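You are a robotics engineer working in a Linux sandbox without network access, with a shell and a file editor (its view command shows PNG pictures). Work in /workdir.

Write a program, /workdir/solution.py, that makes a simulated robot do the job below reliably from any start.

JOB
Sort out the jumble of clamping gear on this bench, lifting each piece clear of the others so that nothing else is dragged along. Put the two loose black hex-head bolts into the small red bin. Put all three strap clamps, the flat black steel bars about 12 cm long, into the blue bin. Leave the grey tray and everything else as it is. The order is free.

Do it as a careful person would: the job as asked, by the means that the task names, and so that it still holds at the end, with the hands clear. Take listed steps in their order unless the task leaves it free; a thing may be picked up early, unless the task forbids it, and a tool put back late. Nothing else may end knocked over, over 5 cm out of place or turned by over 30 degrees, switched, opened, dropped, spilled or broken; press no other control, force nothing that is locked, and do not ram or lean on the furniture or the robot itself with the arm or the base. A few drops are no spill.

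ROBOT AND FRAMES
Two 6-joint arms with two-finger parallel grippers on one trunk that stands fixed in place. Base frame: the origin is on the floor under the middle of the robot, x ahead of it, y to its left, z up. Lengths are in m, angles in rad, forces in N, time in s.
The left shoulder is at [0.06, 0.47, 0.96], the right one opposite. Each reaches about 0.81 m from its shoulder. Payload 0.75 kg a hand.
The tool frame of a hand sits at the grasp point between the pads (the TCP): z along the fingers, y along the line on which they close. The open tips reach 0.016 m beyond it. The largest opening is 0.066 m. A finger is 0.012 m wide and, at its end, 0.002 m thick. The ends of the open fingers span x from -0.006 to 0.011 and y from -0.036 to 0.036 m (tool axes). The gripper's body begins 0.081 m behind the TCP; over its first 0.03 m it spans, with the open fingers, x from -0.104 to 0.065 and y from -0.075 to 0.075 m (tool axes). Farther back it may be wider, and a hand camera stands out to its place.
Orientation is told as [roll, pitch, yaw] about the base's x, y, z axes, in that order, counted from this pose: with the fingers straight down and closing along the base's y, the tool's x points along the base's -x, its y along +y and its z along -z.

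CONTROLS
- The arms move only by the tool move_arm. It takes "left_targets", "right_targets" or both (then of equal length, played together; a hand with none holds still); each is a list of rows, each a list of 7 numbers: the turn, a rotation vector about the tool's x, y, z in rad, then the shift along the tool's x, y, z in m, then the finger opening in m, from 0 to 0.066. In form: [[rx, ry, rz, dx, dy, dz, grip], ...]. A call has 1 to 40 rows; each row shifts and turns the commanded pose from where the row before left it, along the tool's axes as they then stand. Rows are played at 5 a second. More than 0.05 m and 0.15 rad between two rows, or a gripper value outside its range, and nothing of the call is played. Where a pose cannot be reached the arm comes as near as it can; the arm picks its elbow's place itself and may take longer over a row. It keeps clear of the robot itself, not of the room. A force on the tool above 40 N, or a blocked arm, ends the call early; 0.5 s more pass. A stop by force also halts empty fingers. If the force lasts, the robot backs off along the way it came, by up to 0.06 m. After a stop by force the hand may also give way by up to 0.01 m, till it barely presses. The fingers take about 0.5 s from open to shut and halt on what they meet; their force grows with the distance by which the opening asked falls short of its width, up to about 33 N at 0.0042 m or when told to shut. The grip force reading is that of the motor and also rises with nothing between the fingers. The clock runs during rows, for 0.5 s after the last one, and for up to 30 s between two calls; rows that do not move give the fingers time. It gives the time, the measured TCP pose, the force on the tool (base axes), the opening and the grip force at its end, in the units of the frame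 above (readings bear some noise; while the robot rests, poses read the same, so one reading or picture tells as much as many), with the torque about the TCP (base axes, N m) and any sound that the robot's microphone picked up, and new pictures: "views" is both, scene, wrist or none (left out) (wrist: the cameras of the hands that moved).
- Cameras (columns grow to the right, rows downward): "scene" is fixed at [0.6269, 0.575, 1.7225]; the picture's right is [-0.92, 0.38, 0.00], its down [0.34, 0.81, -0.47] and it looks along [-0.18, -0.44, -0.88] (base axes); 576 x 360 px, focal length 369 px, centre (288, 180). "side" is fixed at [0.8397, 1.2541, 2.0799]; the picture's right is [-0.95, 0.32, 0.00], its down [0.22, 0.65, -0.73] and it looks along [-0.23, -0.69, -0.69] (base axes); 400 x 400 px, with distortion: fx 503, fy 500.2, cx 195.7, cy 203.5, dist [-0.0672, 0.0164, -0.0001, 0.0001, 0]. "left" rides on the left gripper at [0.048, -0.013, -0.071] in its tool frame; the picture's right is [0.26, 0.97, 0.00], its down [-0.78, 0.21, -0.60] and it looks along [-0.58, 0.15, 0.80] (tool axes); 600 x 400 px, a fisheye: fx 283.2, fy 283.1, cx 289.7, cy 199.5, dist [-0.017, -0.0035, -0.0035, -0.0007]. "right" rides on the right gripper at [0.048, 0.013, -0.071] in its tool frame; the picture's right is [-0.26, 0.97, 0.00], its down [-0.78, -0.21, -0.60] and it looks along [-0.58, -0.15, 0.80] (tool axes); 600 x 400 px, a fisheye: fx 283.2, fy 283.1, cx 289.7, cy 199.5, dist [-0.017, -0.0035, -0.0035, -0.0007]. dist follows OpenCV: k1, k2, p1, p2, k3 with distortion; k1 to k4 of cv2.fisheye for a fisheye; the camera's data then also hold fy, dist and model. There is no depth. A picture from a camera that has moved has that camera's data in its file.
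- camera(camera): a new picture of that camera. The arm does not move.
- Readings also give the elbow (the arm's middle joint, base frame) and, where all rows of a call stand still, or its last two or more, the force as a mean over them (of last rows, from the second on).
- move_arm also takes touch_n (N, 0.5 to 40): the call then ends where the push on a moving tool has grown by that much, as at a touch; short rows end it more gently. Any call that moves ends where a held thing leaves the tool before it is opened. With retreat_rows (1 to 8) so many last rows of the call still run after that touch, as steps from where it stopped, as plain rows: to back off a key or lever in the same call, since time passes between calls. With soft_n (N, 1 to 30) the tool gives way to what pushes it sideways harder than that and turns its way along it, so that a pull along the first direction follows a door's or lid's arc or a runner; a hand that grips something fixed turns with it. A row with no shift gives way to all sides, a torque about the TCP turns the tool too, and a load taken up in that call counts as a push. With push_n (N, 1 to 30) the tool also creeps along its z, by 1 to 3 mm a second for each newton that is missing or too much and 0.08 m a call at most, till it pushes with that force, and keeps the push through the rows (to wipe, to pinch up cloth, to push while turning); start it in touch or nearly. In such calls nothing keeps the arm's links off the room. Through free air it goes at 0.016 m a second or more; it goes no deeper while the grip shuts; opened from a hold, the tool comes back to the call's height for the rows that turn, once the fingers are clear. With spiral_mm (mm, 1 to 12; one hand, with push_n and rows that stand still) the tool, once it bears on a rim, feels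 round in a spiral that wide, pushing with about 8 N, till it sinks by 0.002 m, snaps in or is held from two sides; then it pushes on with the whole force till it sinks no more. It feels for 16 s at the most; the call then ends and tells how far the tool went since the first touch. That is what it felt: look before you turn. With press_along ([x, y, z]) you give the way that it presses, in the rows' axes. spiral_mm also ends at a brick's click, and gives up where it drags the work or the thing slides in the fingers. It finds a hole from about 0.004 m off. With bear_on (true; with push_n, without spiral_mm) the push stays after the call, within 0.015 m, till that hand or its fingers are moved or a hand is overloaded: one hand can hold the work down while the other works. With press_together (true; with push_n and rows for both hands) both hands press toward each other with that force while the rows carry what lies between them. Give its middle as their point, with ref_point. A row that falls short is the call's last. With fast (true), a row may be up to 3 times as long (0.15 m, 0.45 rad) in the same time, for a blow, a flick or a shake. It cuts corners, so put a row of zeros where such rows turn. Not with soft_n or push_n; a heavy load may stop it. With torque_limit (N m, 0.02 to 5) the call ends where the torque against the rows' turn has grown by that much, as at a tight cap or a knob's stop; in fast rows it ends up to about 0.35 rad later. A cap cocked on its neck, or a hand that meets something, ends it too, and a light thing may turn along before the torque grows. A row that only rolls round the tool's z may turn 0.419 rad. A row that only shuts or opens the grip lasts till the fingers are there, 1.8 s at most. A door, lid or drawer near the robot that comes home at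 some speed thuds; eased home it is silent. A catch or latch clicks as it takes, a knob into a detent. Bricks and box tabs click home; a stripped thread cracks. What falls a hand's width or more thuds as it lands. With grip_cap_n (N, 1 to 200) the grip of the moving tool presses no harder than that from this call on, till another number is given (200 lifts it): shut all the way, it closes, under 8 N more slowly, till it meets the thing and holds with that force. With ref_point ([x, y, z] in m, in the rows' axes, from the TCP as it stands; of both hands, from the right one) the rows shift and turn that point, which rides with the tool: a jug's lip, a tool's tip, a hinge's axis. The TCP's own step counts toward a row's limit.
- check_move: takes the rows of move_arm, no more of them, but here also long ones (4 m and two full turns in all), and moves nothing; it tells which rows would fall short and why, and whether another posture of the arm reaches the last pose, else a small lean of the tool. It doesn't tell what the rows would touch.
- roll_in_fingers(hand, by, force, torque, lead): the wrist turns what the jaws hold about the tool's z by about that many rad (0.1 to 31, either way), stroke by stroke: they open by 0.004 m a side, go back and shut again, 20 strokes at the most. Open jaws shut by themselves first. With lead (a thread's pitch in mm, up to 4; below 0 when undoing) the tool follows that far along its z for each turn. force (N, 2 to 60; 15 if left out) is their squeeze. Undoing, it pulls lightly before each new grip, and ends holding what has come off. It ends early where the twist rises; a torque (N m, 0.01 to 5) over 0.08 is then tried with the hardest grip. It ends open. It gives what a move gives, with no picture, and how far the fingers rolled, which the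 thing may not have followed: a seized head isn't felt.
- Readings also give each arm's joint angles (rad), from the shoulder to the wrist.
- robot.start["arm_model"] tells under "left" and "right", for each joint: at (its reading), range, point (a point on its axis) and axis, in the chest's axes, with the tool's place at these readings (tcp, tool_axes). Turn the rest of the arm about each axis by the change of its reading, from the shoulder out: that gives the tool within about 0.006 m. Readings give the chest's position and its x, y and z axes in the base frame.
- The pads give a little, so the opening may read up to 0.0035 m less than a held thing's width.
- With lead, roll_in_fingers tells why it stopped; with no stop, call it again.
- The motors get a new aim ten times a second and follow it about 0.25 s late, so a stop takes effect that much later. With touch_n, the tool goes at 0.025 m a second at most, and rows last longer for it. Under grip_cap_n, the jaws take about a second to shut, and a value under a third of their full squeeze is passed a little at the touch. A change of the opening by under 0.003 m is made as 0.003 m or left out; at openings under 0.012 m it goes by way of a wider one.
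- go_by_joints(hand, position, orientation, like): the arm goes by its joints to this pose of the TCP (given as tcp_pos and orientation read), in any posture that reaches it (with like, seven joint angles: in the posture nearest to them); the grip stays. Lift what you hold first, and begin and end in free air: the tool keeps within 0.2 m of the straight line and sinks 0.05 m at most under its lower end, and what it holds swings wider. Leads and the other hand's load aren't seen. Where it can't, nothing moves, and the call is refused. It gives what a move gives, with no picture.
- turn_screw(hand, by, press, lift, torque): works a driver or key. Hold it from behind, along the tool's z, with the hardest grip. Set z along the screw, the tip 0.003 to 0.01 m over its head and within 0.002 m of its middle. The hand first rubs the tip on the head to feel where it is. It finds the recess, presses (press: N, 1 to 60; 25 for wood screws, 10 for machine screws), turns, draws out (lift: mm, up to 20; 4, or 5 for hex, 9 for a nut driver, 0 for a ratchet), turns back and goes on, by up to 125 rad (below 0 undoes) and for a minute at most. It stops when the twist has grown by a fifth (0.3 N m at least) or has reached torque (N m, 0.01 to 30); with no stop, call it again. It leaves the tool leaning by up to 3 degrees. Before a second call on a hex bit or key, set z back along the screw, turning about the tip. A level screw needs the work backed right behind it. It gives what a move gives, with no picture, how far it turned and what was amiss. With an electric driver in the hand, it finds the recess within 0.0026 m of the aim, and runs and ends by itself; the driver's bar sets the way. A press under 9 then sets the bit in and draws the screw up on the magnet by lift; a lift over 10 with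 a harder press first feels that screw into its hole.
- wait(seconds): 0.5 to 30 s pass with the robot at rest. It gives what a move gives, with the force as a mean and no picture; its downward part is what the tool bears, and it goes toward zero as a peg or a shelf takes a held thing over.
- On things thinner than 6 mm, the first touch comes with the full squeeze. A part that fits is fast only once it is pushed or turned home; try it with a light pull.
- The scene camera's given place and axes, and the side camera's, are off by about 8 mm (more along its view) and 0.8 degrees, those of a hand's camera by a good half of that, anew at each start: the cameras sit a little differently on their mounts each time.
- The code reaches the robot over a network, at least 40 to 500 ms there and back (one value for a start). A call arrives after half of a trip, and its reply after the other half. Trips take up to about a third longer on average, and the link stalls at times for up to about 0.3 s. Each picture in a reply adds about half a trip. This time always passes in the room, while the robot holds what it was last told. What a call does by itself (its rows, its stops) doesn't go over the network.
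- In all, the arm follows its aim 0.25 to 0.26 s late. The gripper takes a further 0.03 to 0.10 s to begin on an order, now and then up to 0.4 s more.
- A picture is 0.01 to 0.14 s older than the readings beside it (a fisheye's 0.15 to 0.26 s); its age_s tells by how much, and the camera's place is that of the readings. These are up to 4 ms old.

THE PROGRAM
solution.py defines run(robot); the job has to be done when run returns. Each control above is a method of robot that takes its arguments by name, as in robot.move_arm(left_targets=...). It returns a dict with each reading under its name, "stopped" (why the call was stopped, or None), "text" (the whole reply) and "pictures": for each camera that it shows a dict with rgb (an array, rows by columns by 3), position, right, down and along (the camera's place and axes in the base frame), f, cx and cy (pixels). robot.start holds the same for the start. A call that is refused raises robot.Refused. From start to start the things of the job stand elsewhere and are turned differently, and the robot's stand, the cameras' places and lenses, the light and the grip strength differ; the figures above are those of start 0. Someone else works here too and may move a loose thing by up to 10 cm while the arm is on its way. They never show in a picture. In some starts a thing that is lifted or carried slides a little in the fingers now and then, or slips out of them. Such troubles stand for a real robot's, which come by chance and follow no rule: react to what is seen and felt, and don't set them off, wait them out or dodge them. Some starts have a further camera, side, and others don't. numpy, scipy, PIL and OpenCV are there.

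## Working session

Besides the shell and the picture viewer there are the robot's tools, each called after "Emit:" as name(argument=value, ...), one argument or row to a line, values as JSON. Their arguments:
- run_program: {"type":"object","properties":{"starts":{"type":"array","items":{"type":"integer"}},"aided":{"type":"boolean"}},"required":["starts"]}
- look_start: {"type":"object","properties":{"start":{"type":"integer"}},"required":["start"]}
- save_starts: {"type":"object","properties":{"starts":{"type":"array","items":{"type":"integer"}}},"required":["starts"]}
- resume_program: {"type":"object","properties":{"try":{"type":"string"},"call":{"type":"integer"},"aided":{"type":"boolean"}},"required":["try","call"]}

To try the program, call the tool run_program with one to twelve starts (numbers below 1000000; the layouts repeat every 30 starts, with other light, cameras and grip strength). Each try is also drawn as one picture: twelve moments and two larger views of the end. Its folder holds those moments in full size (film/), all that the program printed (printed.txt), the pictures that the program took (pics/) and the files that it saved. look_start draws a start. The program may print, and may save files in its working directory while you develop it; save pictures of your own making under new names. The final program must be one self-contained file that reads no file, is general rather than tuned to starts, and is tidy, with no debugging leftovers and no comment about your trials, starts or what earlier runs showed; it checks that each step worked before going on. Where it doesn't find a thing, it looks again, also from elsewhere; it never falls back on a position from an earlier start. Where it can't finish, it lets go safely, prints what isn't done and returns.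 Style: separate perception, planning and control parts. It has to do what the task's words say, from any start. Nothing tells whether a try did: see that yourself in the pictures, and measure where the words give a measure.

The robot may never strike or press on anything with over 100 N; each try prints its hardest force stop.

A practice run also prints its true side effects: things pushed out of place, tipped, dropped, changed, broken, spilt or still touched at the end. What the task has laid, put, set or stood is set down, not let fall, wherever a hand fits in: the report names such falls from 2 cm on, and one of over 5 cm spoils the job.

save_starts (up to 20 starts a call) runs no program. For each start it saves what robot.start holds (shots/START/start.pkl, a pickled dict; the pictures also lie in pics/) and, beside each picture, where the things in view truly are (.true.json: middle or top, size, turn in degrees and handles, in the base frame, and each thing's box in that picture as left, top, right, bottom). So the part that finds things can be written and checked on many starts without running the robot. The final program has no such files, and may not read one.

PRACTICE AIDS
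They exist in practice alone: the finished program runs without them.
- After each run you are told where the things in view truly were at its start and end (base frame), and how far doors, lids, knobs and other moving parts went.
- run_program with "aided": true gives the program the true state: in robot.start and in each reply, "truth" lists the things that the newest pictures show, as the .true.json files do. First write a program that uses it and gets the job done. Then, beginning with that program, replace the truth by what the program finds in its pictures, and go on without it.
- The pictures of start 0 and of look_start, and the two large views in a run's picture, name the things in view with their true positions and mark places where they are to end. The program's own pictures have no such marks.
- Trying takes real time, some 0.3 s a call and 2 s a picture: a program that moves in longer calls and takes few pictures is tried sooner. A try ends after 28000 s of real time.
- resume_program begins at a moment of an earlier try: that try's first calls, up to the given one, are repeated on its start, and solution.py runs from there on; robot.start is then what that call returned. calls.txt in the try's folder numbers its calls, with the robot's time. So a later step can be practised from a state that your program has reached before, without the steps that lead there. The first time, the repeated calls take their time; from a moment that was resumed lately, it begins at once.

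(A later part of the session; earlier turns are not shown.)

Emit:
run_program(
  starts=[218,219,220,221,222,223],
)

```text
start 218: the program ran to its end; ended at 316 s after 136 calls; force stops 3, the hardest at 40 N; side effects: none; picture: runs/034_start218/film.png
truly, at the start (base frame, m): long hex bolt middle [0.475, -0.135, 0.791], turned -120.0 degrees; reject bin middle [0.46, -0.416, 0.806], turned 176.0 degrees; long hex bolt middle [0.538, -0.13, 0.791], turned -70.0 degrees; strap clamp middle [0.524, 0.047, 0.799], turned 180.0 degrees; parts bin middle [0.707, 0.224, 0.812], turned 80.0 degrees; strap clamp middle [0.475, -0.026, 0.799], turned -90.0 degrees; strap clamp middle [0.538, -0.026, 0.799], turned -90.0 degrees; first bench front tapping arm lower bar middle [0.393, -0.05, 1.335], turned to -0.0 degrees (shut 9.0, open -56.0); empty tap holder middle [0.09, 0.099, 1.273], turned -180.0 degrees; report tray middle [0.505, -0.06, 0.793], turned -90.0 degrees; first bench front tapping arm gas spring rod middle [0.554, -0.066, 1.283], turned to -0.0 degrees (shut -80.0, open 80.0); first bench front tapping arm chuck middle [0.09, 0.099, 1.31], turned to -0.0 degrees (shut 0.0, open 360.0); empty tap holder middle [0.495, 0.34, 0.813], turned 180.0 degrees; first bench front tapping arm gas spring middle [0.463, -0.021, 1.385], slid to -0.0 (shut -0.12, open 0.12); first bench front tapping arm elbow middle [0.609, -0.155, 1.24], turned to -0.0 degrees (shut -64.0, open 236.0); first bench front tapping arm upper bar middle [0.397, -0.051, 1.431], turned to -0.0 degrees (shut -61.0, open 14.0)
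truly, at the end (base frame, m): long hex bolt middle [0.458, -0.435, 0.792], turned -173.0 degrees; reject bin middle [0.46, -0.416, 0.806], turned 176.0 degrees; long hex bolt middle [0.462, -0.397, 0.792], turned -11.0 degrees; strap clamp middle [0.709, 0.191, 0.799], turned 170.0 degrees; parts bin middle [0.706, 0.226, 0.812], turned 80.0 degrees; strap clamp middle [0.691, 0.266, 0.799], turned -1.0 degrees; strap clamp middle [0.677, 0.228, 0.799], turned 8.0 degrees; empty tap holder middle [0.495, 0.34, 0.813], turned 180.0 degrees; setting block middle [0.725, -0.39, 0.802], turned -132.0 degrees; shop rag middle [0.717, -0.259, 0.789], its own corners [[0.756, -0.19, 0.787], [0.67, -0.242, 0.777], [0.745, -0.33, 0.777], [0.661, -0.247, 0.777]], 40% lying open; first bench rear tapping arm housing middle [0.72, -0.62, 1.095], turned to 0.0 degrees (shut -110.0, open 110.0); first bench right drawer middle [0.55, -0.266, 0.602], slid to 0.0 (shut 0.0, open 0.38); report tray middle [0.507, -0.061, 0.793], turned -89.0 degrees; first bench front tapping arm elbow middle [0.609, -0.155, 1.24], turned to -0.0 degrees (shut -64.0, open 236.0); first bench left drawer middle [0.55, 0.166, 0.602], slid to 0.0 (shut 0.0, open 0.38); adjustable wrench middle [0.837, -0.227, 0.784], turned -140.0 degrees
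truly, parts that move: first bench front tapping arm lower bar turns from 9 (shut) to -56 (open) degrees: -0 at the start, -0 to -0 on the way, -0 at the end; first bench front tapping arm gas spring rod turns from -80 (shut) to 80 (open) degrees: -0 at the start, -0 to -0 on the way, -0 at the end; first bench front tapping arm chuck turns from 0 (shut) to 360 (open) degrees: -0 at the start, -0 to -0 on the way, -0 at the end; first bench front tapping arm gas spring slides from -120 (shut) to 120 (open) mm: -0 at the start, -0 to -0 on the way, -0 at the end; first bench front tapping arm elbow turns from -64 (shut) to 236 (open) degrees: -0 at the start, -0 to -0 on the way, -0 at the end; first bench front tapping arm upper bar turns from -61 (shut) to 14 (open) degrees: -0 at the start, -0 to -0 on the way, -0 at the end; first bench right drawer slides from 0 (shut) to 380 (open) mm: 0 at the start, 0 to 0 on the way, 0 at the end; first bench rear tapping arm housing turns from -110 (shut) to 110 (open) degrees: 0 at the start, 0 to 0 on the way, 0 at the end

start 219: the program ran to its end; ended at 305 s after 135 calls; force stops 0; side effects: none; picture: runs/034_start219/film.png
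truly, at the start (base frame, m): long hex bolt middle [0.425, -0.035, 0.791], turned -120.0 degrees; reject bin middle [0.406, -0.198, 0.806], turned -116.0 degrees; long hex bolt middle [0.488, -0.03, 0.791], turned -70.0 degrees; strap clamp middle [0.474, 0.147, 0.799], turned 180.0 degrees; parts bin middle [0.617, 0.336, 0.812], turned -129.0 degrees; strap clamp middle [0.425, 0.074, 0.799], turned -90.0 degrees; strap clamp middle [0.488, 0.074, 0.799], turned -90.0 degrees; first bench front tapping arm lower bar middle [0.343, 0.05, 1.335], turned to -0.0 degrees (shut 9.0, open -56.0); empty tap holder middle [0.04, 0.199, 1.273], turned -180.0 degrees; first bench front tapping arm gas spring middle [0.413, 0.079, 1.385], slid to -0.0 (shut -0.12, open 0.12); first bench front tapping arm gas spring rod middle [0.504, 0.034, 1.283], turned to -0.0 degrees (shut -80.0, open 80.0); first bench front tapping arm upper bar middle [0.347, 0.049, 1.431], turned to -0.0 degrees (shut -61.0, open 14.0); first bench front tapping arm elbow middle [0.559, -0.055, 1.24], turned to -0.0 degrees (shut -64.0, open 236.0); report tray middle [0.455, 0.04, 0.793], turned -90.0 degrees; first bench front tapping arm housing middle [0.707, 0.195, 1.095], turned to 0.0 degrees (shut -110.0, open 110.0); empty tap holder middle [0.445, 0.44, 0.813], turned 180.0 degrees
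truly, at the end (base frame, m): long hex bolt middle [0.433, -0.209, 0.792], turned -117.0 degrees; reject bin middle [0.406, -0.198, 0.806], turned -116.0 degrees; long hex bolt middle [0.384, -0.185, 0.791], turned -96.0 degrees; strap clamp middle [0.638, 0.321, 0.799], turned -119.0 degrees; parts bin middle [0.617, 0.336, 0.812], turned -129.0 degrees; strap clamp middle [0.565, 0.376, 0.799], turned -118.0 degrees; strap clamp middle [0.604, 0.35, 0.799], turned -123.0 degrees; empty tap holder middle [0.445, 0.44, 0.813], turned 180.0 degrees; setting block middle [0.675, -0.29, 0.802], turned -132.0 degrees; first bench rear tapping arm housing middle [0.67, -0.52, 1.095], turned to 0.0 degrees (shut -110.0, open 110.0); shop rag middle [0.667, -0.159, 0.789], its own corners [[0.706, -0.09, 0.787], [0.62, -0.142, 0.777], [0.695, -0.23, 0.777], [0.611, -0.147, 0.777]], 40% lying open; first bench front tapping arm housing middle [0.707, 0.195, 1.095], turned to 0.0 degrees (shut -110.0, open 110.0); first bench left drawer middle [0.5, 0.266, 0.602], slid to 0.0 (shut 0.0, open 0.38); first bench rear tapping arm power switch middle [0.768, -0.399, 1.19], turned to 0.0 degrees (shut 0.0, open 90.0); report tray middle [0.454, 0.041, 0.793], turned -90.0 degrees; first bench front tapping arm power switch middle [0.783, 0.33, 1.19], turned to 0.0 degrees (shut 0.0, open 90.0)
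truly, parts that move: first bench front tapping arm lower bar turns from 9 (shut) to -56 (open) degrees: -0 at the start, -0 to -0 on the way, -0 at the end; first bench front tapping arm gas spring slides from -120 (shut) to 120 (open) mm: -0 at the start, -0 to -0 on the way, -0 at the end; first bench front tapping arm gas spring rod turns from -80 (shut) to 80 (open) degrees: -0 at the start, -0 to -0 on the way, -0 at the end; first bench front tapping arm upper bar turns from -61 (shut) to 14 (open) degrees: -0 at the start, -0 to -0 on the way, -0 at the end; first bench front tapping arm elbow turns from -64 (shut) to 236 (open) degrees: -0 at the start, -0 to -0 on the way, -0 at the end; first bench front tapping arm housing turns from -110 (shut) to 110 (open) degrees: 0 at the start, 0 to 0 on the way, 0 at the end; first bench left drawer slides from 0 (shut) to 380 (open) mm: 0 at the start, 0 to 0 on the way, 0 at the end; first bench front tapping arm power switch turns from 0 (shut) to 90 (open) degrees: 0 at the start, 0 to 0 on the way, 0 at the end

start 220: the program ran to its end; ended at 339 s after 133 calls; force stops 0; side effects: none; picture: runs/034_start220/film.png
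truly, at the start (base frame, m): long hex bolt middle [0.375, -0.085, 0.791], turned -120.0 degrees; reject bin middle [0.461, -0.315, 0.806], turned 91.0 degrees; long hex bolt middle [0.438, -0.08, 0.791], turned -70.0 degrees; strap clamp middle [0.424, 0.097, 0.799], turned 180.0 degrees; parts bin middle [0.569, 0.294, 0.812], turned -131.0 degrees; strap clamp middle [0.375, 0.024, 0.799], turned -90.0 degrees; strap clamp middle [0.438, 0.024, 0.799], turned -90.0 degrees; first bench front tapping arm elbow middle [0.509, -0.105, 1.24], turned to -0.0 degrees (shut -64.0, open 236.0); report tray middle [0.405, -0.01, 0.793], turned -90.0 degrees; first bench front tapping arm gas spring rod middle [0.454, -0.016, 1.283], turned to -0.0 degrees (shut -80.0, open 80.0); empty tap holder middle [0.395, 0.39, 0.813], turned 180.0 degrees; first bench front tapping arm housing middle [0.657, 0.145, 1.095], turned to 0.0 degrees (shut -110.0, open 110.0); first bench front tapping arm lower bar middle [0.293, 0.0, 1.335], turned to -0.0 degrees (shut 9.0, open -56.0); first bench front tapping arm gas spring middle [0.363, 0.029, 1.385], slid to -0.0 (shut -0.12, open 0.12); shop rag middle [0.617, -0.001, 0.787], its own corners [[0.665, 0.032, 0.777], [0.585, -0.011, 0.777], [0.52, -0.04, 0.777], [0.692, -0.05, 0.777]], 49% lying open; shop rag middle [0.617, -0.209, 0.789], its own corners [[0.656, -0.14, 0.787], [0.57, -0.193, 0.777], [0.645, -0.281, 0.777], [0.561, -0.198, 0.777]], 40% lying open
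truly, at the end (base frame, m): long hex bolt middle [0.487, -0.313, 0.791], turned -100.0 degrees; reject bin middle [0.456, -0.316, 0.806], turned 90.0 degrees; long hex bolt middle [0.445, -0.313, 0.79], turned -107.0 degrees; strap clamp middle [0.554, 0.31, 0.799], turned -121.0 degrees; parts bin middle [0.568, 0.295, 0.812], turned -130.0 degrees; strap clamp middle [0.52, 0.336, 0.799], turned -130.0 degrees; strap clamp middle [0.584, 0.279, 0.799], turned -110.0 degrees; empty tap holder middle [0.395, 0.39, 0.813], turned 180.0 degrees; setting block middle [0.625, -0.34, 0.802], turned -132.0 degrees; first bench rear tapping arm housing middle [0.62, -0.57, 1.095], turned to 0.0 degrees (shut -110.0, open 110.0); shop rag middle [0.617, -0.209, 0.789], its own corners [[0.656, -0.14, 0.787], [0.57, -0.193, 0.777], [0.645, -0.281, 0.777], [0.561, -0.198, 0.777]], 40% lying open; first bench rear tapping arm power switch middle [0.717, -0.45, 1.19], turned to 0.0 degrees (shut 0.0, open 90.0); first bench front tapping arm housing middle [0.657, 0.145, 1.095], turned to 0.0 degrees (shut -110.0, open 110.0); first bench front tapping arm power switch middle [0.733, 0.28, 1.19], turned to 0.0 degrees (shut 0.0, open 90.0); report tray middle [0.404, -0.01, 0.793], turned -90.0 degrees; first bench front tapping arm elbow middle [0.509, -0.105, 1.24], turned to -0.0 degrees (shut -64.0, open 236.0)
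truly, parts that move: first bench front tapping arm elbow turns from -64 (shut) to 236 (open) degrees: -0 at the start, -0 to -0 on the way, -0 at the end; first bench front tapping arm gas spring rod turns from -80 (shut) to 80 (open) degrees: -0 at the start, -0 to -0 on the way, -0 at the end; first bench front tapping arm housing turns from -110 (shut) to 110 (open) degrees: 0 at the start, 0 to 0 on the way, 0 at the end; first bench front tapping arm lower bar turns from 9 (shut) to -56 (open) degrees: -0 at the start, -0 to -0 on the way, -0 at the end; first bench front tapping arm gas spring slides from -120 (shut) to 120 (open) mm: -0 at the start, -0 to -0 on the way, -0 at the end; first bench rear tapping arm housing turns from -110 (shut) to 110 (open) degrees: 0 at the start, 0 to 0 on the way, 0 at the end; first bench rear tapping arm power switch turns from 0 (shut) to 90 (open) degrees: 0 at the start, 0 to 0 on the way, 0 at the end; first bench left drawer slides from 0 (shut) to 380 (open) mm: 0 at the start, 0 to 0 on the way, 0 at the end

start 221: the program ran to its end; ended at 302 s after 134 calls; force stops 0; side effects: none; picture: runs/034_start221/film.png
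truly, at the start (base frame, m): long hex bolt middle [0.375, -0.085, 0.791], turned -120.0 degrees; reject bin middle [0.391, -0.307, 0.806], turned 173.0 degrees; long hex bolt middle [0.438, -0.08, 0.791], turned -70.0 degrees; strap clamp middle [0.424, 0.097, 0.799], turned 180.0 degrees; parts bin middle [0.55, 0.361, 0.812], turned 165.0 degrees; strap clamp middle [0.375, 0.024, 0.799], turned -90.0 degrees; strap clamp middle [0.438, 0.024, 0.799], turned -90.0 degrees; first bench front tapping arm lower bar middle [0.293, 0.0, 1.335], turned to -0.0 degrees (shut 9.0, open -56.0); first bench front tapping arm gas spring rod middle [0.454, -0.016, 1.283], turned to -0.0 degrees (shut -80.0, open 80.0); first bench front tapping arm elbow middle [0.509, -0.105, 1.24], turned to -0.0 degrees (shut -64.0, open 236.0); first bench front tapping arm gas spring middle [0.363, 0.029, 1.385], slid to -0.0 (shut -0.12, open 0.12); empty tap holder middle [-0.01, 0.149, 1.273], turned 180.0 degrees; first bench front tapping arm chuck middle [-0.01, 0.149, 1.31], turned to -0.0 degrees (shut 0.0, open 360.0); report tray middle [0.405, -0.01, 0.793], turned -90.0 degrees; first bench front tapping arm upper bar middle [0.297, -0.001, 1.431], turned to -0.0 degrees (shut -61.0, open 14.0); first bench front tapping arm housing middle [0.657, 0.145, 1.095], turned to 0.0 degrees (shut -110.0, open 110.0)
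truly, at the end (base frame, m): long hex bolt middle [0.393, -0.279, 0.791], turned 175.0 degrees; reject bin middle [0.391, -0.308, 0.806], turned 173.0 degrees; long hex bolt middle [0.39, -0.321, 0.79], turned -25.0 degrees; strap clamp middle [0.528, 0.402, 0.799], turned -104.0 degrees; parts bin middle [0.55, 0.361, 0.812], turned 165.0 degrees; strap clamp middle [0.584, 0.381, 0.799], turned -94.0 degrees; strap clamp middle [0.534, 0.3, 0.799], turned -175.0 degrees; empty tap holder middle [0.395, 0.39, 0.813], turned 180.0 degrees; setting block middle [0.625, -0.34, 0.802], turned -132.0 degrees; first bench rear tapping arm housing middle [0.62, -0.57, 1.095], turned to 0.0 degrees (shut -110.0, open 110.0); shop rag middle [0.617, -0.209, 0.789], its own corners [[0.656, -0.14, 0.787], [0.57, -0.193, 0.777], [0.645, -0.281, 0.777], [0.561, -0.198, 0.777]], 40% lying open; first bench rear tapping arm power switch middle [0.717, -0.45, 1.19], turned to 0.0 degrees (shut 0.0, open 90.0); first bench front tapping arm housing middle [0.657, 0.145, 1.095], turned to 0.0 degrees (shut -110.0, open 110.0); adjustable wrench middle [0.737, -0.177, 0.784], turned -140.0 degrees; first bench right drawer middle [0.45, -0.216, 0.602], slid to 0.0 (shut 0.0, open 0.38); first bench left drawer middle [0.45, 0.216, 0.602], slid to 0.0 (shut 0.0, open 0.38)
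truly, parts that move: first bench front tapping arm lower bar turns from 9 (shut) to -56 (open) degrees: -0 at the start, -0 to -0 on the way, -0 at the end; first bench front tapping arm gas spring rod turns from -80 (shut) to 80 (open) degrees: -0 at the start, -0 to -0 on the way, -0 at the end; first bench front tapping arm elbow turns from -64 (shut) to 236 (open) degrees: -0 at the start, -0 to -0 on the way, -0 at the end; first bench front tapping arm gas spring slides from -120 (shut) to 120 (open) mm: -0 at the start, -0 to -0 on the way, -0 at the end; first bench front tapping arm chuck turns from 0 (shut) to 360 (open) degrees: -0 at the start, -0 to -0 on the way, -0 at the end; first bench front tapping arm upper bar turns from -61 (shut) to 14 (open) degrees: -0 at the start, -0 to -0 on the way, -0 at the end; first bench front tapping arm housing turns from -110 (shut) to 110 (open) degrees: 0 at the start, 0 to 0 on the way, 0 at the end; first bench rear tapping arm housing turns from -110 (shut) to 110 (open) degrees: 0 at the start, 0 to 0 on the way, 0 at the end

start 222: the program ran to its end; ended at 335 s after 136 calls; force stops 0; side effects: none; picture: runs/034_start222/film.png
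truly, at the start (base frame, m): long hex bolt middle [0.375, -0.085, 0.791], turned -120.0 degrees; reject bin middle [0.369, -0.279, 0.806], turned 152.0 degrees; long hex bolt middle [0.438, -0.08, 0.791], turned -70.0 degrees; strap clamp middle [0.424, 0.097, 0.799], turned 180.0 degrees; parts bin middle [0.566, 0.303, 0.812], turned -157.0 degrees; strap clamp middle [0.375, 0.024, 0.799], turned -90.0 degrees; strap clamp middle [0.438, 0.024, 0.799], turned -90.0 degrees; first bench front tapping arm elbow middle [0.509, -0.105, 1.24], turned to -0.0 degrees (shut -64.0, open 236.0); report tray middle [0.405, -0.01, 0.793], turned -90.0 degrees; first bench front tapping arm gas spring rod middle [0.454, -0.016, 1.283], turned to -0.0 degrees (shut -80.0, open 80.0); first bench front tapping arm lower bar middle [0.293, 0.0, 1.335], turned to -0.0 degrees (shut 9.0, open -56.0); first bench front tapping arm housing middle [0.657, 0.145, 1.095], turned to 0.0 degrees (shut -110.0, open 110.0); first bench front tapping arm gas spring middle [0.363, 0.029, 1.385], slid to -0.0 (shut -0.12, open 0.12); empty tap holder middle [0.395, 0.39, 0.813], turned 180.0 degrees; empty tap holder middle [-0.01, 0.149, 1.273], turned -180.0 degrees; shop rag middle [0.617, -0.209, 0.789], its own corners [[0.656, -0.14, 0.787], [0.57, -0.192, 0.777], [0.645, -0.28, 0.777], [0.561, -0.197, 0.777]], 40% lying open
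truly, at the end (base frame, m): long hex bolt middle [0.359, -0.293, 0.791], turned 172.0 degrees; reject bin middle [0.369, -0.279, 0.806], turned 152.0 degrees; long hex bolt middle [0.38, -0.258, 0.792], turned -35.0 degrees; strap clamp middle [0.538, 0.361, 0.799], turned 5.0 degrees; parts bin middle [0.566, 0.303, 0.812], turned -157.0 degrees; strap clamp middle [0.54, 0.262, 0.799], turned -68.0 degrees; strap clamp middle [0.582, 0.279, 0.799], turned -75.0 degrees; empty tap holder middle [0.395, 0.39, 0.813], turned 180.0 degrees; setting block middle [0.625, -0.34, 0.802], turned -132.0 degrees; first bench rear tapping arm housing middle [0.62, -0.57, 1.095], turned to 0.0 degrees (shut -110.0, open 110.0); shop rag middle [0.617, -0.209, 0.789], its own corners [[0.656, -0.14, 0.787], [0.57, -0.192, 0.777], [0.645, -0.28, 0.777], [0.561, -0.197, 0.777]], 40% lying open; first bench front tapping arm housing middle [0.657, 0.145, 1.095], turned to 0.0 degrees (shut -110.0, open 110.0); first bench rear tapping arm power switch middle [0.718, -0.449, 1.19], turned to 0.0 degrees (shut 0.0, open 90.0); adjustable wrench middle [0.737, -0.177, 0.784], turned -140.0 degrees; first bench front tapping arm power switch middle [0.733, 0.28, 1.19], turned to 0.0 degrees (shut 0.0, open 90.0); report tray middle [0.406, -0.011, 0.793], turned -90.0 degrees
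truly, parts that move: first bench front tapping arm elbow turns from -64 (shut) to 236 (open) degrees: -0 at the start, -0 to -0 on the way, -0 at the end; first bench front tapping arm gas spring rod turns from -80 (shut) to 80 (open) degrees: -0 at the start, -0 to -0 on the way, -0 at the end; first bench front tapping arm lower bar turns from 9 (shut) to -56 (open) degrees: -0 at the start, -0 to -0 on the way, -0 at the end; first bench front tapping arm housing turns from -110 (shut) to 110 (open) degrees: 0 at the start, 0 to 0 on the way, 0 at the end; first bench front tapping arm gas spring slides from -120 (shut) to 120 (open) mm: -0 at the start, -0 to -0 on the way, -0 at the end; first bench rear tapping arm housing turns from -110 (shut) to 110 (open) degrees: 0 at the start, 0 to 0 on the way, 0 at the end; first bench rear tapping arm power switch turns from 0 (shut) to 90 (open) degrees: 0 at the start, 0 to 0 on the way, 0 at the end; first bench left drawer slides from 0 (shut) to 380 (open) mm: 0 at the start, 0 to 0 on the way, 0 at the end

start 223: the program crashed; ended at 32 s after 5 calls; force stops 0; side effects: none; picture: runs/034_start223/film.png
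truly, at the start (base frame, m): long hex bolt middle [0.375, -0.085, 0.791], turned -120.0 degrees; reject bin middle [0.441, -0.372, 0.806], turned -88.0 degrees; long hex bolt middle [0.438, -0.08, 0.791], turned -70.0 degrees; strap clamp middle [0.424, 0.097, 0.799], turned 180.0 degrees; parts bin middle [0.602, 0.278, 0.812], turned -53.0 degrees; strap clamp middle [0.375, 0.024, 0.799], turned -90.0 degrees; strap clamp middle [0.438, 0.024, 0.799], turned -90.0 degrees; first bench front tapping arm elbow middle [0.509, -0.105, 1.24], turned to -0.0 degrees (shut -64.0, open 236.0); report tray middle [0.405, -0.01, 0.793], turned -90.0 degrees; empty tap holder middle [0.395, 0.39, 0.813], turned 180.0 degrees; first bench front tapping arm gas spring rod middle [0.454, -0.016, 1.283], turned to -0.0 degrees (shut -80.0, open 80.0); first bench front tapping arm housing middle [0.657, 0.145, 1.095], turned to 0.0 degrees (shut -110.0, open 110.0); first bench front tapping arm lower bar middle [0.293, 0.0, 1.335], turned to -0.0 degrees (shut 9.0, open -56.0); shop rag middle [0.617, -0.209, 0.789], its own corners [[0.656, -0.14, 0.787], [0.57, -0.192, 0.777], [0.645, -0.28, 0.777], [0.561, -0.197, 0.777]], 40% lying open; first bench front tapping arm gas spring middle [0.363, 0.029, 1.385], slid to -0.0 (shut -0.12, open 0.12); shop rag middle [0.617, -0.001, 0.787], its own corners [[0.665, 0.032, 0.777], [0.585, -0.011, 0.777], [0.52, -0.04, 0.777], [0.692, -0.05, 0.777]], 49% lying open
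truly, at the end (base frame, m): long hex bolt middle [0.375, -0.085, 0.791], turned -120.0 degrees; reject bin middle [0.441, -0.372, 0.806], turned -88.0 degrees; long hex bolt middle [0.438, -0.08, 0.791], turned -70.0 degrees; strap clamp middle [0.424, 0.097, 0.799], turned 180.0 degrees; parts bin middle [0.602, 0.278, 0.812], turned -53.0 degrees; strap clamp middle [0.375, 0.024, 0.799], turned -90.0 degrees; strap clamp middle [0.438, 0.024, 0.799], turned -90.0 degrees; report tray middle [0.405, -0.01, 0.793], turned -90.0 degrees; setting block middle [0.625, -0.34, 0.802], turned -132.0 degrees; shop rag middle [0.617, -0.001, 0.787], its own corners [[0.665, 0.032, 0.777], [0.585, -0.011, 0.777], [0.52, -0.04, 0.777], [0.692, -0.05, 0.777]], 49% lying open; first bench rear tapping arm housing middle [0.62, -0.57, 1.095], turned to 0.0 degrees (shut -110.0, open 110.0); shop rag middle [0.617, -0.209, 0.789], its own corners [[0.656, -0.14, 0.787], [0.57, -0.192, 0.777], [0.645, -0.28, 0.777], [0.561, -0.197, 0.777]], 40% lying open; first bench front tapping arm housing middle [0.657, 0.145, 1.095], turned to 0.0 degrees (shut -110.0, open 110.0); first bench front tapping arm elbow middle [0.509, -0.105, 1.24], turned to -0.0 degrees (shut -64.0, open 236.0); first bench front tapping arm gas spring rod middle [0.454, -0.016, 1.283], turned to -0.0 degrees (shut -80.0, open 80.0); first bench rear tapping arm power switch middle [0.718, -0.449, 1.19], turned to 0.0 degrees (shut 0.0, open 90.0)
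truly, parts that move: first bench front tapping arm elbow turns from -64 (shut) to 236 (open) degrees: -0 at the start, -0 to -0 on the way, -0 at the end; first bench front tapping arm gas spring rod turns from -80 (shut) to 80 (open) degrees: -0 at the start, -0 to -0 on the way, -0 at the end; first bench front tapping arm housing turns from -110 (shut) to 110 (open) degrees: 0 at the start, 0 to 0 on the way, 0 at the end; first bench front tapping arm lower bar turns from 9 (shut) to -56 (open) degrees: -0 at the start, -0 to -0 on the way, -0 at the end; first bench front tapping arm gas spring slides from -120 (shut) to 120 (open) mm: -0 at the start, -0 to -0 on the way, -0 at the end; first bench rear tapping arm housing turns from -110 (shut) to 110 (open) degrees: 0 at the start, 0 to 0 on the way, 0 at the end; first bench rear tapping arm power switch turns from 0 (shut) to 90 (open) degrees: 0 at the start, 0 to 0 on the way, 0 at the end; first bench right drawer slides from 0 (shut) to 380 (open) mm: 0 at the start, 0 to 0 on the way, 0 at the end
Traceback (most recent call last):
  File "solution.py", line 2365, in run
    Job(robot).run()
    ~~~~~~~~~~~~~~^^
  File "solution.py", line 2357, in run
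    self.repeat([self.recover, self.unfold, self.survey, self.unload, lambda: self.seek(False),
    ~~~~~~~~~~~^^^^^^^^^^^^^^^^^^^^^^^^^^^^^^^^^^^^^^^^^^^^^^^^^^^^^^^^^^^^^^^^^^^^^^^^^^^^^^^^
  File "solution.py", line 2349, in repeat
    if not any(step() for step in steps):
           ~~~^^^^^^^^^^^^^^^^^^^^^^^^^^
  File "solution.py", line 2349, in <genexpr>
    if not any(step() for step in steps):
               ~~~~^^
  File "solution.py", line 2357, in <lambda>
    self.repeat([self.recover, self.unfold, self.survey, self.unload, lambda: self.seek(False),
                                                                              ~~~~~~~~~^^^^^^^
  File "solution.py", line 2260, in seek
    if self.search_area(piece, spots, 0.5 if walled else 0.56):
       ~~~~~~~~~~~~~~~~^^^^^^^^^^^^^^^^^^^^^^^^^^^^^^^^^^^^^^^
  File "solution.py", line 2277, in search_area
    self.scene.find_pieces(worker.camera, spots, least_score, tilting)
    ~~~~~~~~~~~~~~~~~~~~~~^^^^^^^^^^^^^^^^^^^^^^^^^^^^^^^^^^^^^^^^^^^^
  File "solution.py", line 1168, in find_pieces
    found += [(*entry, piece) for entry in search.candidates(spots, tilting, slant)]
                                           ~~~~~~~~~~~~~~~~~^^^^^^^^^^^^^^^^^^^^^^^
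  File "solution.py", line 766, in candidates
    for pose in self.narrow_down(resting_poses(shape, spots, slant), 8, tilting):
                ~~~~~~~~~~~~~~~~^^^^^^^^^^^^^^^^^^^^^^^^^^^^^^^^^^^^^^^^^^^^^^^^
  File "solution.py", line 741, in narrow_down
    poses = poses[np.argsort(-colours)[:(colours > 0.5).sum() + 1]]
                                        ^^^^^^^^^^^^^^^^^^^
AttributeError: 'bool' object has no attribute 'sum'
```

```bash
cd /workdir && wc -l src/* && cat src/50_scene.py
```

```text
    18 src/00_head.py
   170 src/10_geometry.py
   164 src/20_models.py
   243 src/30_view.py
   188 src/35_search.py
   113 src/40_estimate.py
   265 src/50_scene.py
   153 src/60_arm.py
   222 src/64_route.py
   133 src/66_place.py
   162 src/68_grasp.py
   134 src/70_control.py
   177 src/80_worker.py
   197 src/90_job.py
  2339 total
# --------------------------------------------------------------------------------------
# Perception: the scene, kept up to date picture by picture
# --------------------------------------------------------------------------------------

FOUND_SPREADS = {OVERHEAD: level_spread(0.03, 0.05), CONTAINER: level_spread(0.03, 0.1),
                 PIECE: level_spread(0.003, 0.05)}
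BORNE_OUT, BELIED = 0.55, 0.38  # a picture's support that confirms a thing's place, or refutes it
SLANTS = (0.0, 0.2, -0.2, 0.45, -0.45)  # of a piece that has one end on something


def levelled(pose):
    """The upright pose on the bench under a pose."""
    return make_pose((*pose[:2, 3], BENCH_TOP), about(2, np.arctan2(pose[1, 0], pose[0, 0])))


def settled(shape, pose):
    """The pose in which a piece comes to rest when it is let go just above the floor."""
    lie = max(shape.lies, key=lambda lie: lie[2, :3] @ pose[2, :3])
    return levelled(pose @ inverse(lie)) @ lie


def facing(pose, other):
    """A container's pose, turned half round if that brings it nearer to another."""
    return pose @ make_pose(axes=about(2, np.pi * (pose[:3, 0] @ other[:3, 0] < 0)))


def spots_in(container, step):
    return spots_around(container.pose, container.shape.half - 0.012, step)


def lies_in(thing, container):
    if thing.pose is None or container.pose is None or container.shape.rank != CONTAINER:
        return False
    place = (inverse(container.pose) @ thing.pose)[:3, 3]
    room = (*container.shape.half - WALL, container.shape.height + 0.005)
    return bool((np.abs(place) < room).all())


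class Camera(Thing):
    """A fixed camera with its newest view."""

    def __init__(self, name, picture):
        self.view, self.mount, self.spread = View(picture), np.eye(4), spread_of(0.008, 0.014)
        super().__init__(name, pose=self.view.pose)

    def take(self, picture):
        self.view = View(picture)
        self.view.pose = self.pose @ self.mount


class HandCamera(Camera):
    """A camera that rides on a tool. Its pose is the true pose of that tool."""

    def __init__(self, side, picture, reading, width):
        super().__init__(side, picture)
        self.mount = find_mount(self.view, inverse(reading) @ self.view.pose, width)
        self.pose, self.reading, self.spread = reading, reading, spread_of(0.006, 0.05)
        self.view.pose = reading @ self.mount
        self.hide(finger_shape(width), np.eye(4))

    @property
    def offset(self):
        """The twist from the tool's reading to its true pose."""
        return twist_between(self.reading, self.pose)

    def hide(self, shape, pose):
        covered = self.view.cover(shape.solids, inverse(self.mount) @ pose, 4)
        self.view.clear = self.view.clear & ~covered

    def advance(self, picture, reading, width, load):
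        """Takes a new view, and tells how much doubt the way to it has added."""
        shift, angle = gap_between(self.reading, reading)
        travel = min(shift + 0.1 * angle, 0.3)
        self.pose, self.reading = nudged(reading, self.offset), reading
        self.view = View(picture)
        self.hide(finger_shape(width), np.eye(4))
        if load:
            self.view.pose = self.mount
            load.pose = find_in_fingers(self.view, load.shape, load.pose, -self.pose[2, :3])
            self.hide(load.shape, load.pose)
        self.view.pose = self.pose @ self.mount
        return spread_of(0.001 + 0.01 * travel, 0.005 + 0.06 * travel)


class Scene:
    """What is on the bench. A thing whose place is not known has no pose."""

    def __init__(self, cameras):
        self.beam, self.tray = Thing("tapping arm", BEAM), Thing("tray", TRAY)
        self.blue_bin, self.red_bin = Thing("blue bin", BLUE_BIN), Thing("red bin", RED_BIN)
        self.clamps = [Thing("strap clamp", CLAMP) for _ in range(3)]
        self.bolts = [Thing("bolt", BOLT) for _ in range(2)]
        self.containers = [self.tray, self.blue_bin, self.red_bin]
        self.fixtures, self.pieces = [self.beam] + self.containers, self.clamps + self.bolts
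        self.cameras, self.recent = cameras, []
        self.estimate = Estimate(cameras + self.fixtures + self.pieces)
        for camera in cameras:
            self.estimate.loosen(camera, camera.spread)

    def known(self, but=None):
        return [t for t in self.fixtures + self.pieces if t.pose is not None and t is not but]

    def presumed(self, but=None):
        """What is known, and the missing pieces that were last seen in a bin."""
        unseen = [Thing(piece.name, piece.shape, piece.last_seen)
                  for piece in self.pieces if piece.pose is None]
        return self.known(but) + [piece for piece in unseen
                                  if lies_in(piece, self.blue_bin) or lies_in(piece, self.red_bin)]

    def obstacles(self, but=None):
        """What is presumed to be on the bench, and the rest of the tapping arms."""
        return self.presumed(but) + [Thing(self.beam.name, shape, self.beam.pose @ pose)
                                     for shape, pose in BESIDE_BEAM if self.beam.pose is not None]

    def lose(self, thing):
        """Notes that a thing is gone from its place, with all that lay in it."""
        thing.contents = {piece: inverse(thing.pose) @ piece.pose
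                          for piece in self.pieces if lies_in(piece, thing)}
        for lost in [thing, *thing.contents]:
            lost.last_seen, lost.pose = lost.pose, None
        self.recent = []

    def place(self, thing, pose):
        """Notes where a thing has been found, with all that lay in it."""
        pose = facing(pose, thing.last_seen) if thing.contents else pose
        self.estimate.place(thing, pose, FOUND_SPREADS[thing.shape.rank])
        for piece, inside in thing.contents.items():
            self.place(piece, pose @ inside)

    def stir(self, place, distance=0.002):
        """Allows for the things around a place having been nudged about that far by a hand."""
        self.recent = []
        for thing in self.known(self.beam):
            if np.linalg.norm(thing.pose[:3, 3] - place) < 0.17:
                self.estimate.loosen(thing, level_spread(distance, distance / thing.shape.radius))

    def register(self, camera, things):
        """Sets a camera and some things right by the camera's newest view."""
        camera.view.pose = camera.pose @ camera.mount
        outlines = {thing: outline_of(camera.view, thing, self.known()) for thing in things}
        if sum(len(outline.points) for outline in outlines.values()) >= 20:
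            guess = self.estimate.aim(camera, outlines.values())
            shown = [thing for thing in things if len(outlines[thing].points)]
            self.estimate.absorb(camera, guess, shown, self.known())

    def register_afresh(self, saved, things):
        """Sets all cameras right, beginning from the estimate before the things were found."""
        poses = {thing: thing.pose for thing in things if thing.pose is not None}
        self.estimate.restore(saved)
        for thing, pose in poses.items():
            self.place(thing, pose)
        for camera in self.cameras:
            self.register(camera, self.known())
        for camera in self.cameras:
            camera.view.pose = camera.pose @ camera.mount

    def find_fixtures(self):
        """Looks for the missing large things in the newest views of all cameras."""
        saved, self.recent = self.estimate.saved(), [camera.view for camera in self.cameras]
        missing = [thing for thing in self.fixtures if thing.pose is None]
        for thing in missing:
            if thing in self.containers:
                thing.pose = self.vote(thing.shape)
                self.register_afresh(saved, missing)
        for thing in [thing for thing in missing if thing.pose is None] + missing:
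            unfound = thing.pose is None
            centre, half = (WORK_AREA, WORK_HALF) if unfound else (thing.pose, (0.1, 0.1))
            search = Search(self.recent, thing.shape, centre[:3, 3], self.known(thing))
            found = search.candidates(spots_around(centre, half, thing.shape.step))
            found.append((0.38 if unfound else search.judge(thing.pose)[0], thing.pose))
            thing.pose = max(found, key=lambda candidate: candidate[0])[1]
        self.register_afresh(saved, missing)
        self.recent = []

    def vote(self, shape):
        """The pose on which views agree best, although their cameras are not yet set right."""
        spots = spots_around(WORK_AREA, WORK_HALF, shape.step)
        loose = [self.estimate.doubt(camera)[3, 3] > 0.02 ** 2 for camera in self.cameras]
        searches = [Search([camera.view], shape, WORK_AREA[:3, 3], self.known())
                    for camera in self.cameras]
        lists = [search.candidates(spots, tilting) for search, tilting in zip(searches, loose)]

        def alike(a, b):
            twist = twist_between(a, b)
            return np.linalg.norm(twist[:3]) < 0.06 and (twist[5] + 0.25) % np.pi < 0.5

        def votes(pose):
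            return sum(max((score ** 4 for score, other in found if alike(pose, other)), default=0)
                       for found in lists)

        tallies = [(votes(pose) + score ** 4 * (0.1 if tilting else 0.5), pose)
                   for tilting, found in zip(loose, lists) for score, pose in found]
        tally, pose = max(tallies, key=lambda entry: entry[0], default=(0, None))
        return levelled(pose) if tally ** 0.25 > 0.55 else None

    def see(self, camera):
        """Takes in the newest view of a hand's camera, and follows what has been moved."""
        saved = self.estimate.saved()
        self.register(camera, self.known())
        doubted = [thing for thing in self.known(self.beam)
                   if self.support(thing, camera.view) < BORNE_OUT]
        if doubted:
            self.estimate.restore(saved)
            doubted += [piece for piece in self.pieces if any(lies_in(piece, t) for t in doubted)]
            self.register(camera, [thing for thing in self.known() if thing not in doubted])
            for thing in self.known():
                if thing in doubted and thing.pose is not None:
                    self.trace(thing, camera)
        self.recent = self.recent[-4:] + [camera.view]

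    def support(self, thing, view):
        """How well a view bears a thing out; fully, if it shows too little of it to tell."""
        outline = outline_of(view, thing, self.known())
        distance = np.linalg.norm(view.pose[:3, 3] - thing.pose[:3, 3])
        least_share, most_distance = (0.45, 0.25) if thing in self.pieces else (0.25, 0.45)
        if outline.share_in_view < least_share or distance > most_distance:
            return 1.0
        return support([outline.match(1.5)], 0.65)

    def trace(self, thing, camera):
        """Looks for a thing around the place where a view fails to show it."""
        view, shape = camera.view, thing.shape
        if self.support(thing, view) < BORNE_OUT:
            search = Search([view], shape, thing.pose[:3, 3], self.presumed(thing))
            spots = spots_around(levelled(thing.pose), (0.12, 0.12), shape.step)
            for container in self.containers:
                if shape.rank == PIECE and lies_in(thing, container):
                    spots = spots_in(container, shape.step)
            found = search.candidates(spots, shape.rank == CONTAINER)
            merits = [score + 0.08 * within(pose, thing.pose, 0.02, 0.3) for score, pose in found]
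            score, pose = found[np.argmax(merits)] if found else (0, None)
            moved = score > max(search.judge(thing.pose)[0] + 0.1, BORNE_OUT)
            if moved or self.support(thing, view) < BELIED:
                self.lose(thing)
            if moved and (shape.rank == PIECE or score > 0.7):
                self.place(thing, pose if shape.rank == PIECE else levelled(pose))
        if thing.pose is not None:
            self.register(camera, [thing])

    def areas_around(self, lead):
        """Spots where a piece may lie, area by area from a place on, and whether each has walls."""
        def remoteness(area):
            spots, walled = area
            return np.linalg.norm(spots - lead, axis=1).min() - 0.015 * walled

        lead = np.r_[lead[:2], BENCH_TOP]
        areas = [(spots_in(t, BOLT.step), True) for t in self.containers if t.pose is not None]
        for centre in lead + box((0, -0.2, 0.2), (0, -0.2, 0.2), [0]):
            if (np.abs(centre - WORK_AREA[:3, 3])[:2] < WORK_HALF).all():
                areas.append((spots_around(make_pose(centre), (0.11, 0.11), BOLT.step), False))
        return sorted(areas, key=remoteness)

    def find_pieces(self, camera, spots, least, tilting):
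        """Looks for the missing pieces in the recent views, taking the clearest first."""
        for slant in SLANTS if tilting else SLANTS[:1]:
            while missing := {piece.shape: piece for piece in self.pieces if piece.pose is None}:
                found = [(0, None, None)]
                for shape, piece in missing.items():
                    search = Search(self.recent[::-1], shape, spots.mean(0), self.known())
                    found += [(*entry, piece) for entry in search.candidates(spots, tilting, slant)]
                score, pose, piece = max(found, key=lambda entry: entry[0])
                if score < least:
                    break
                self.place(piece, pose)
                self.trace(piece, camera)
```

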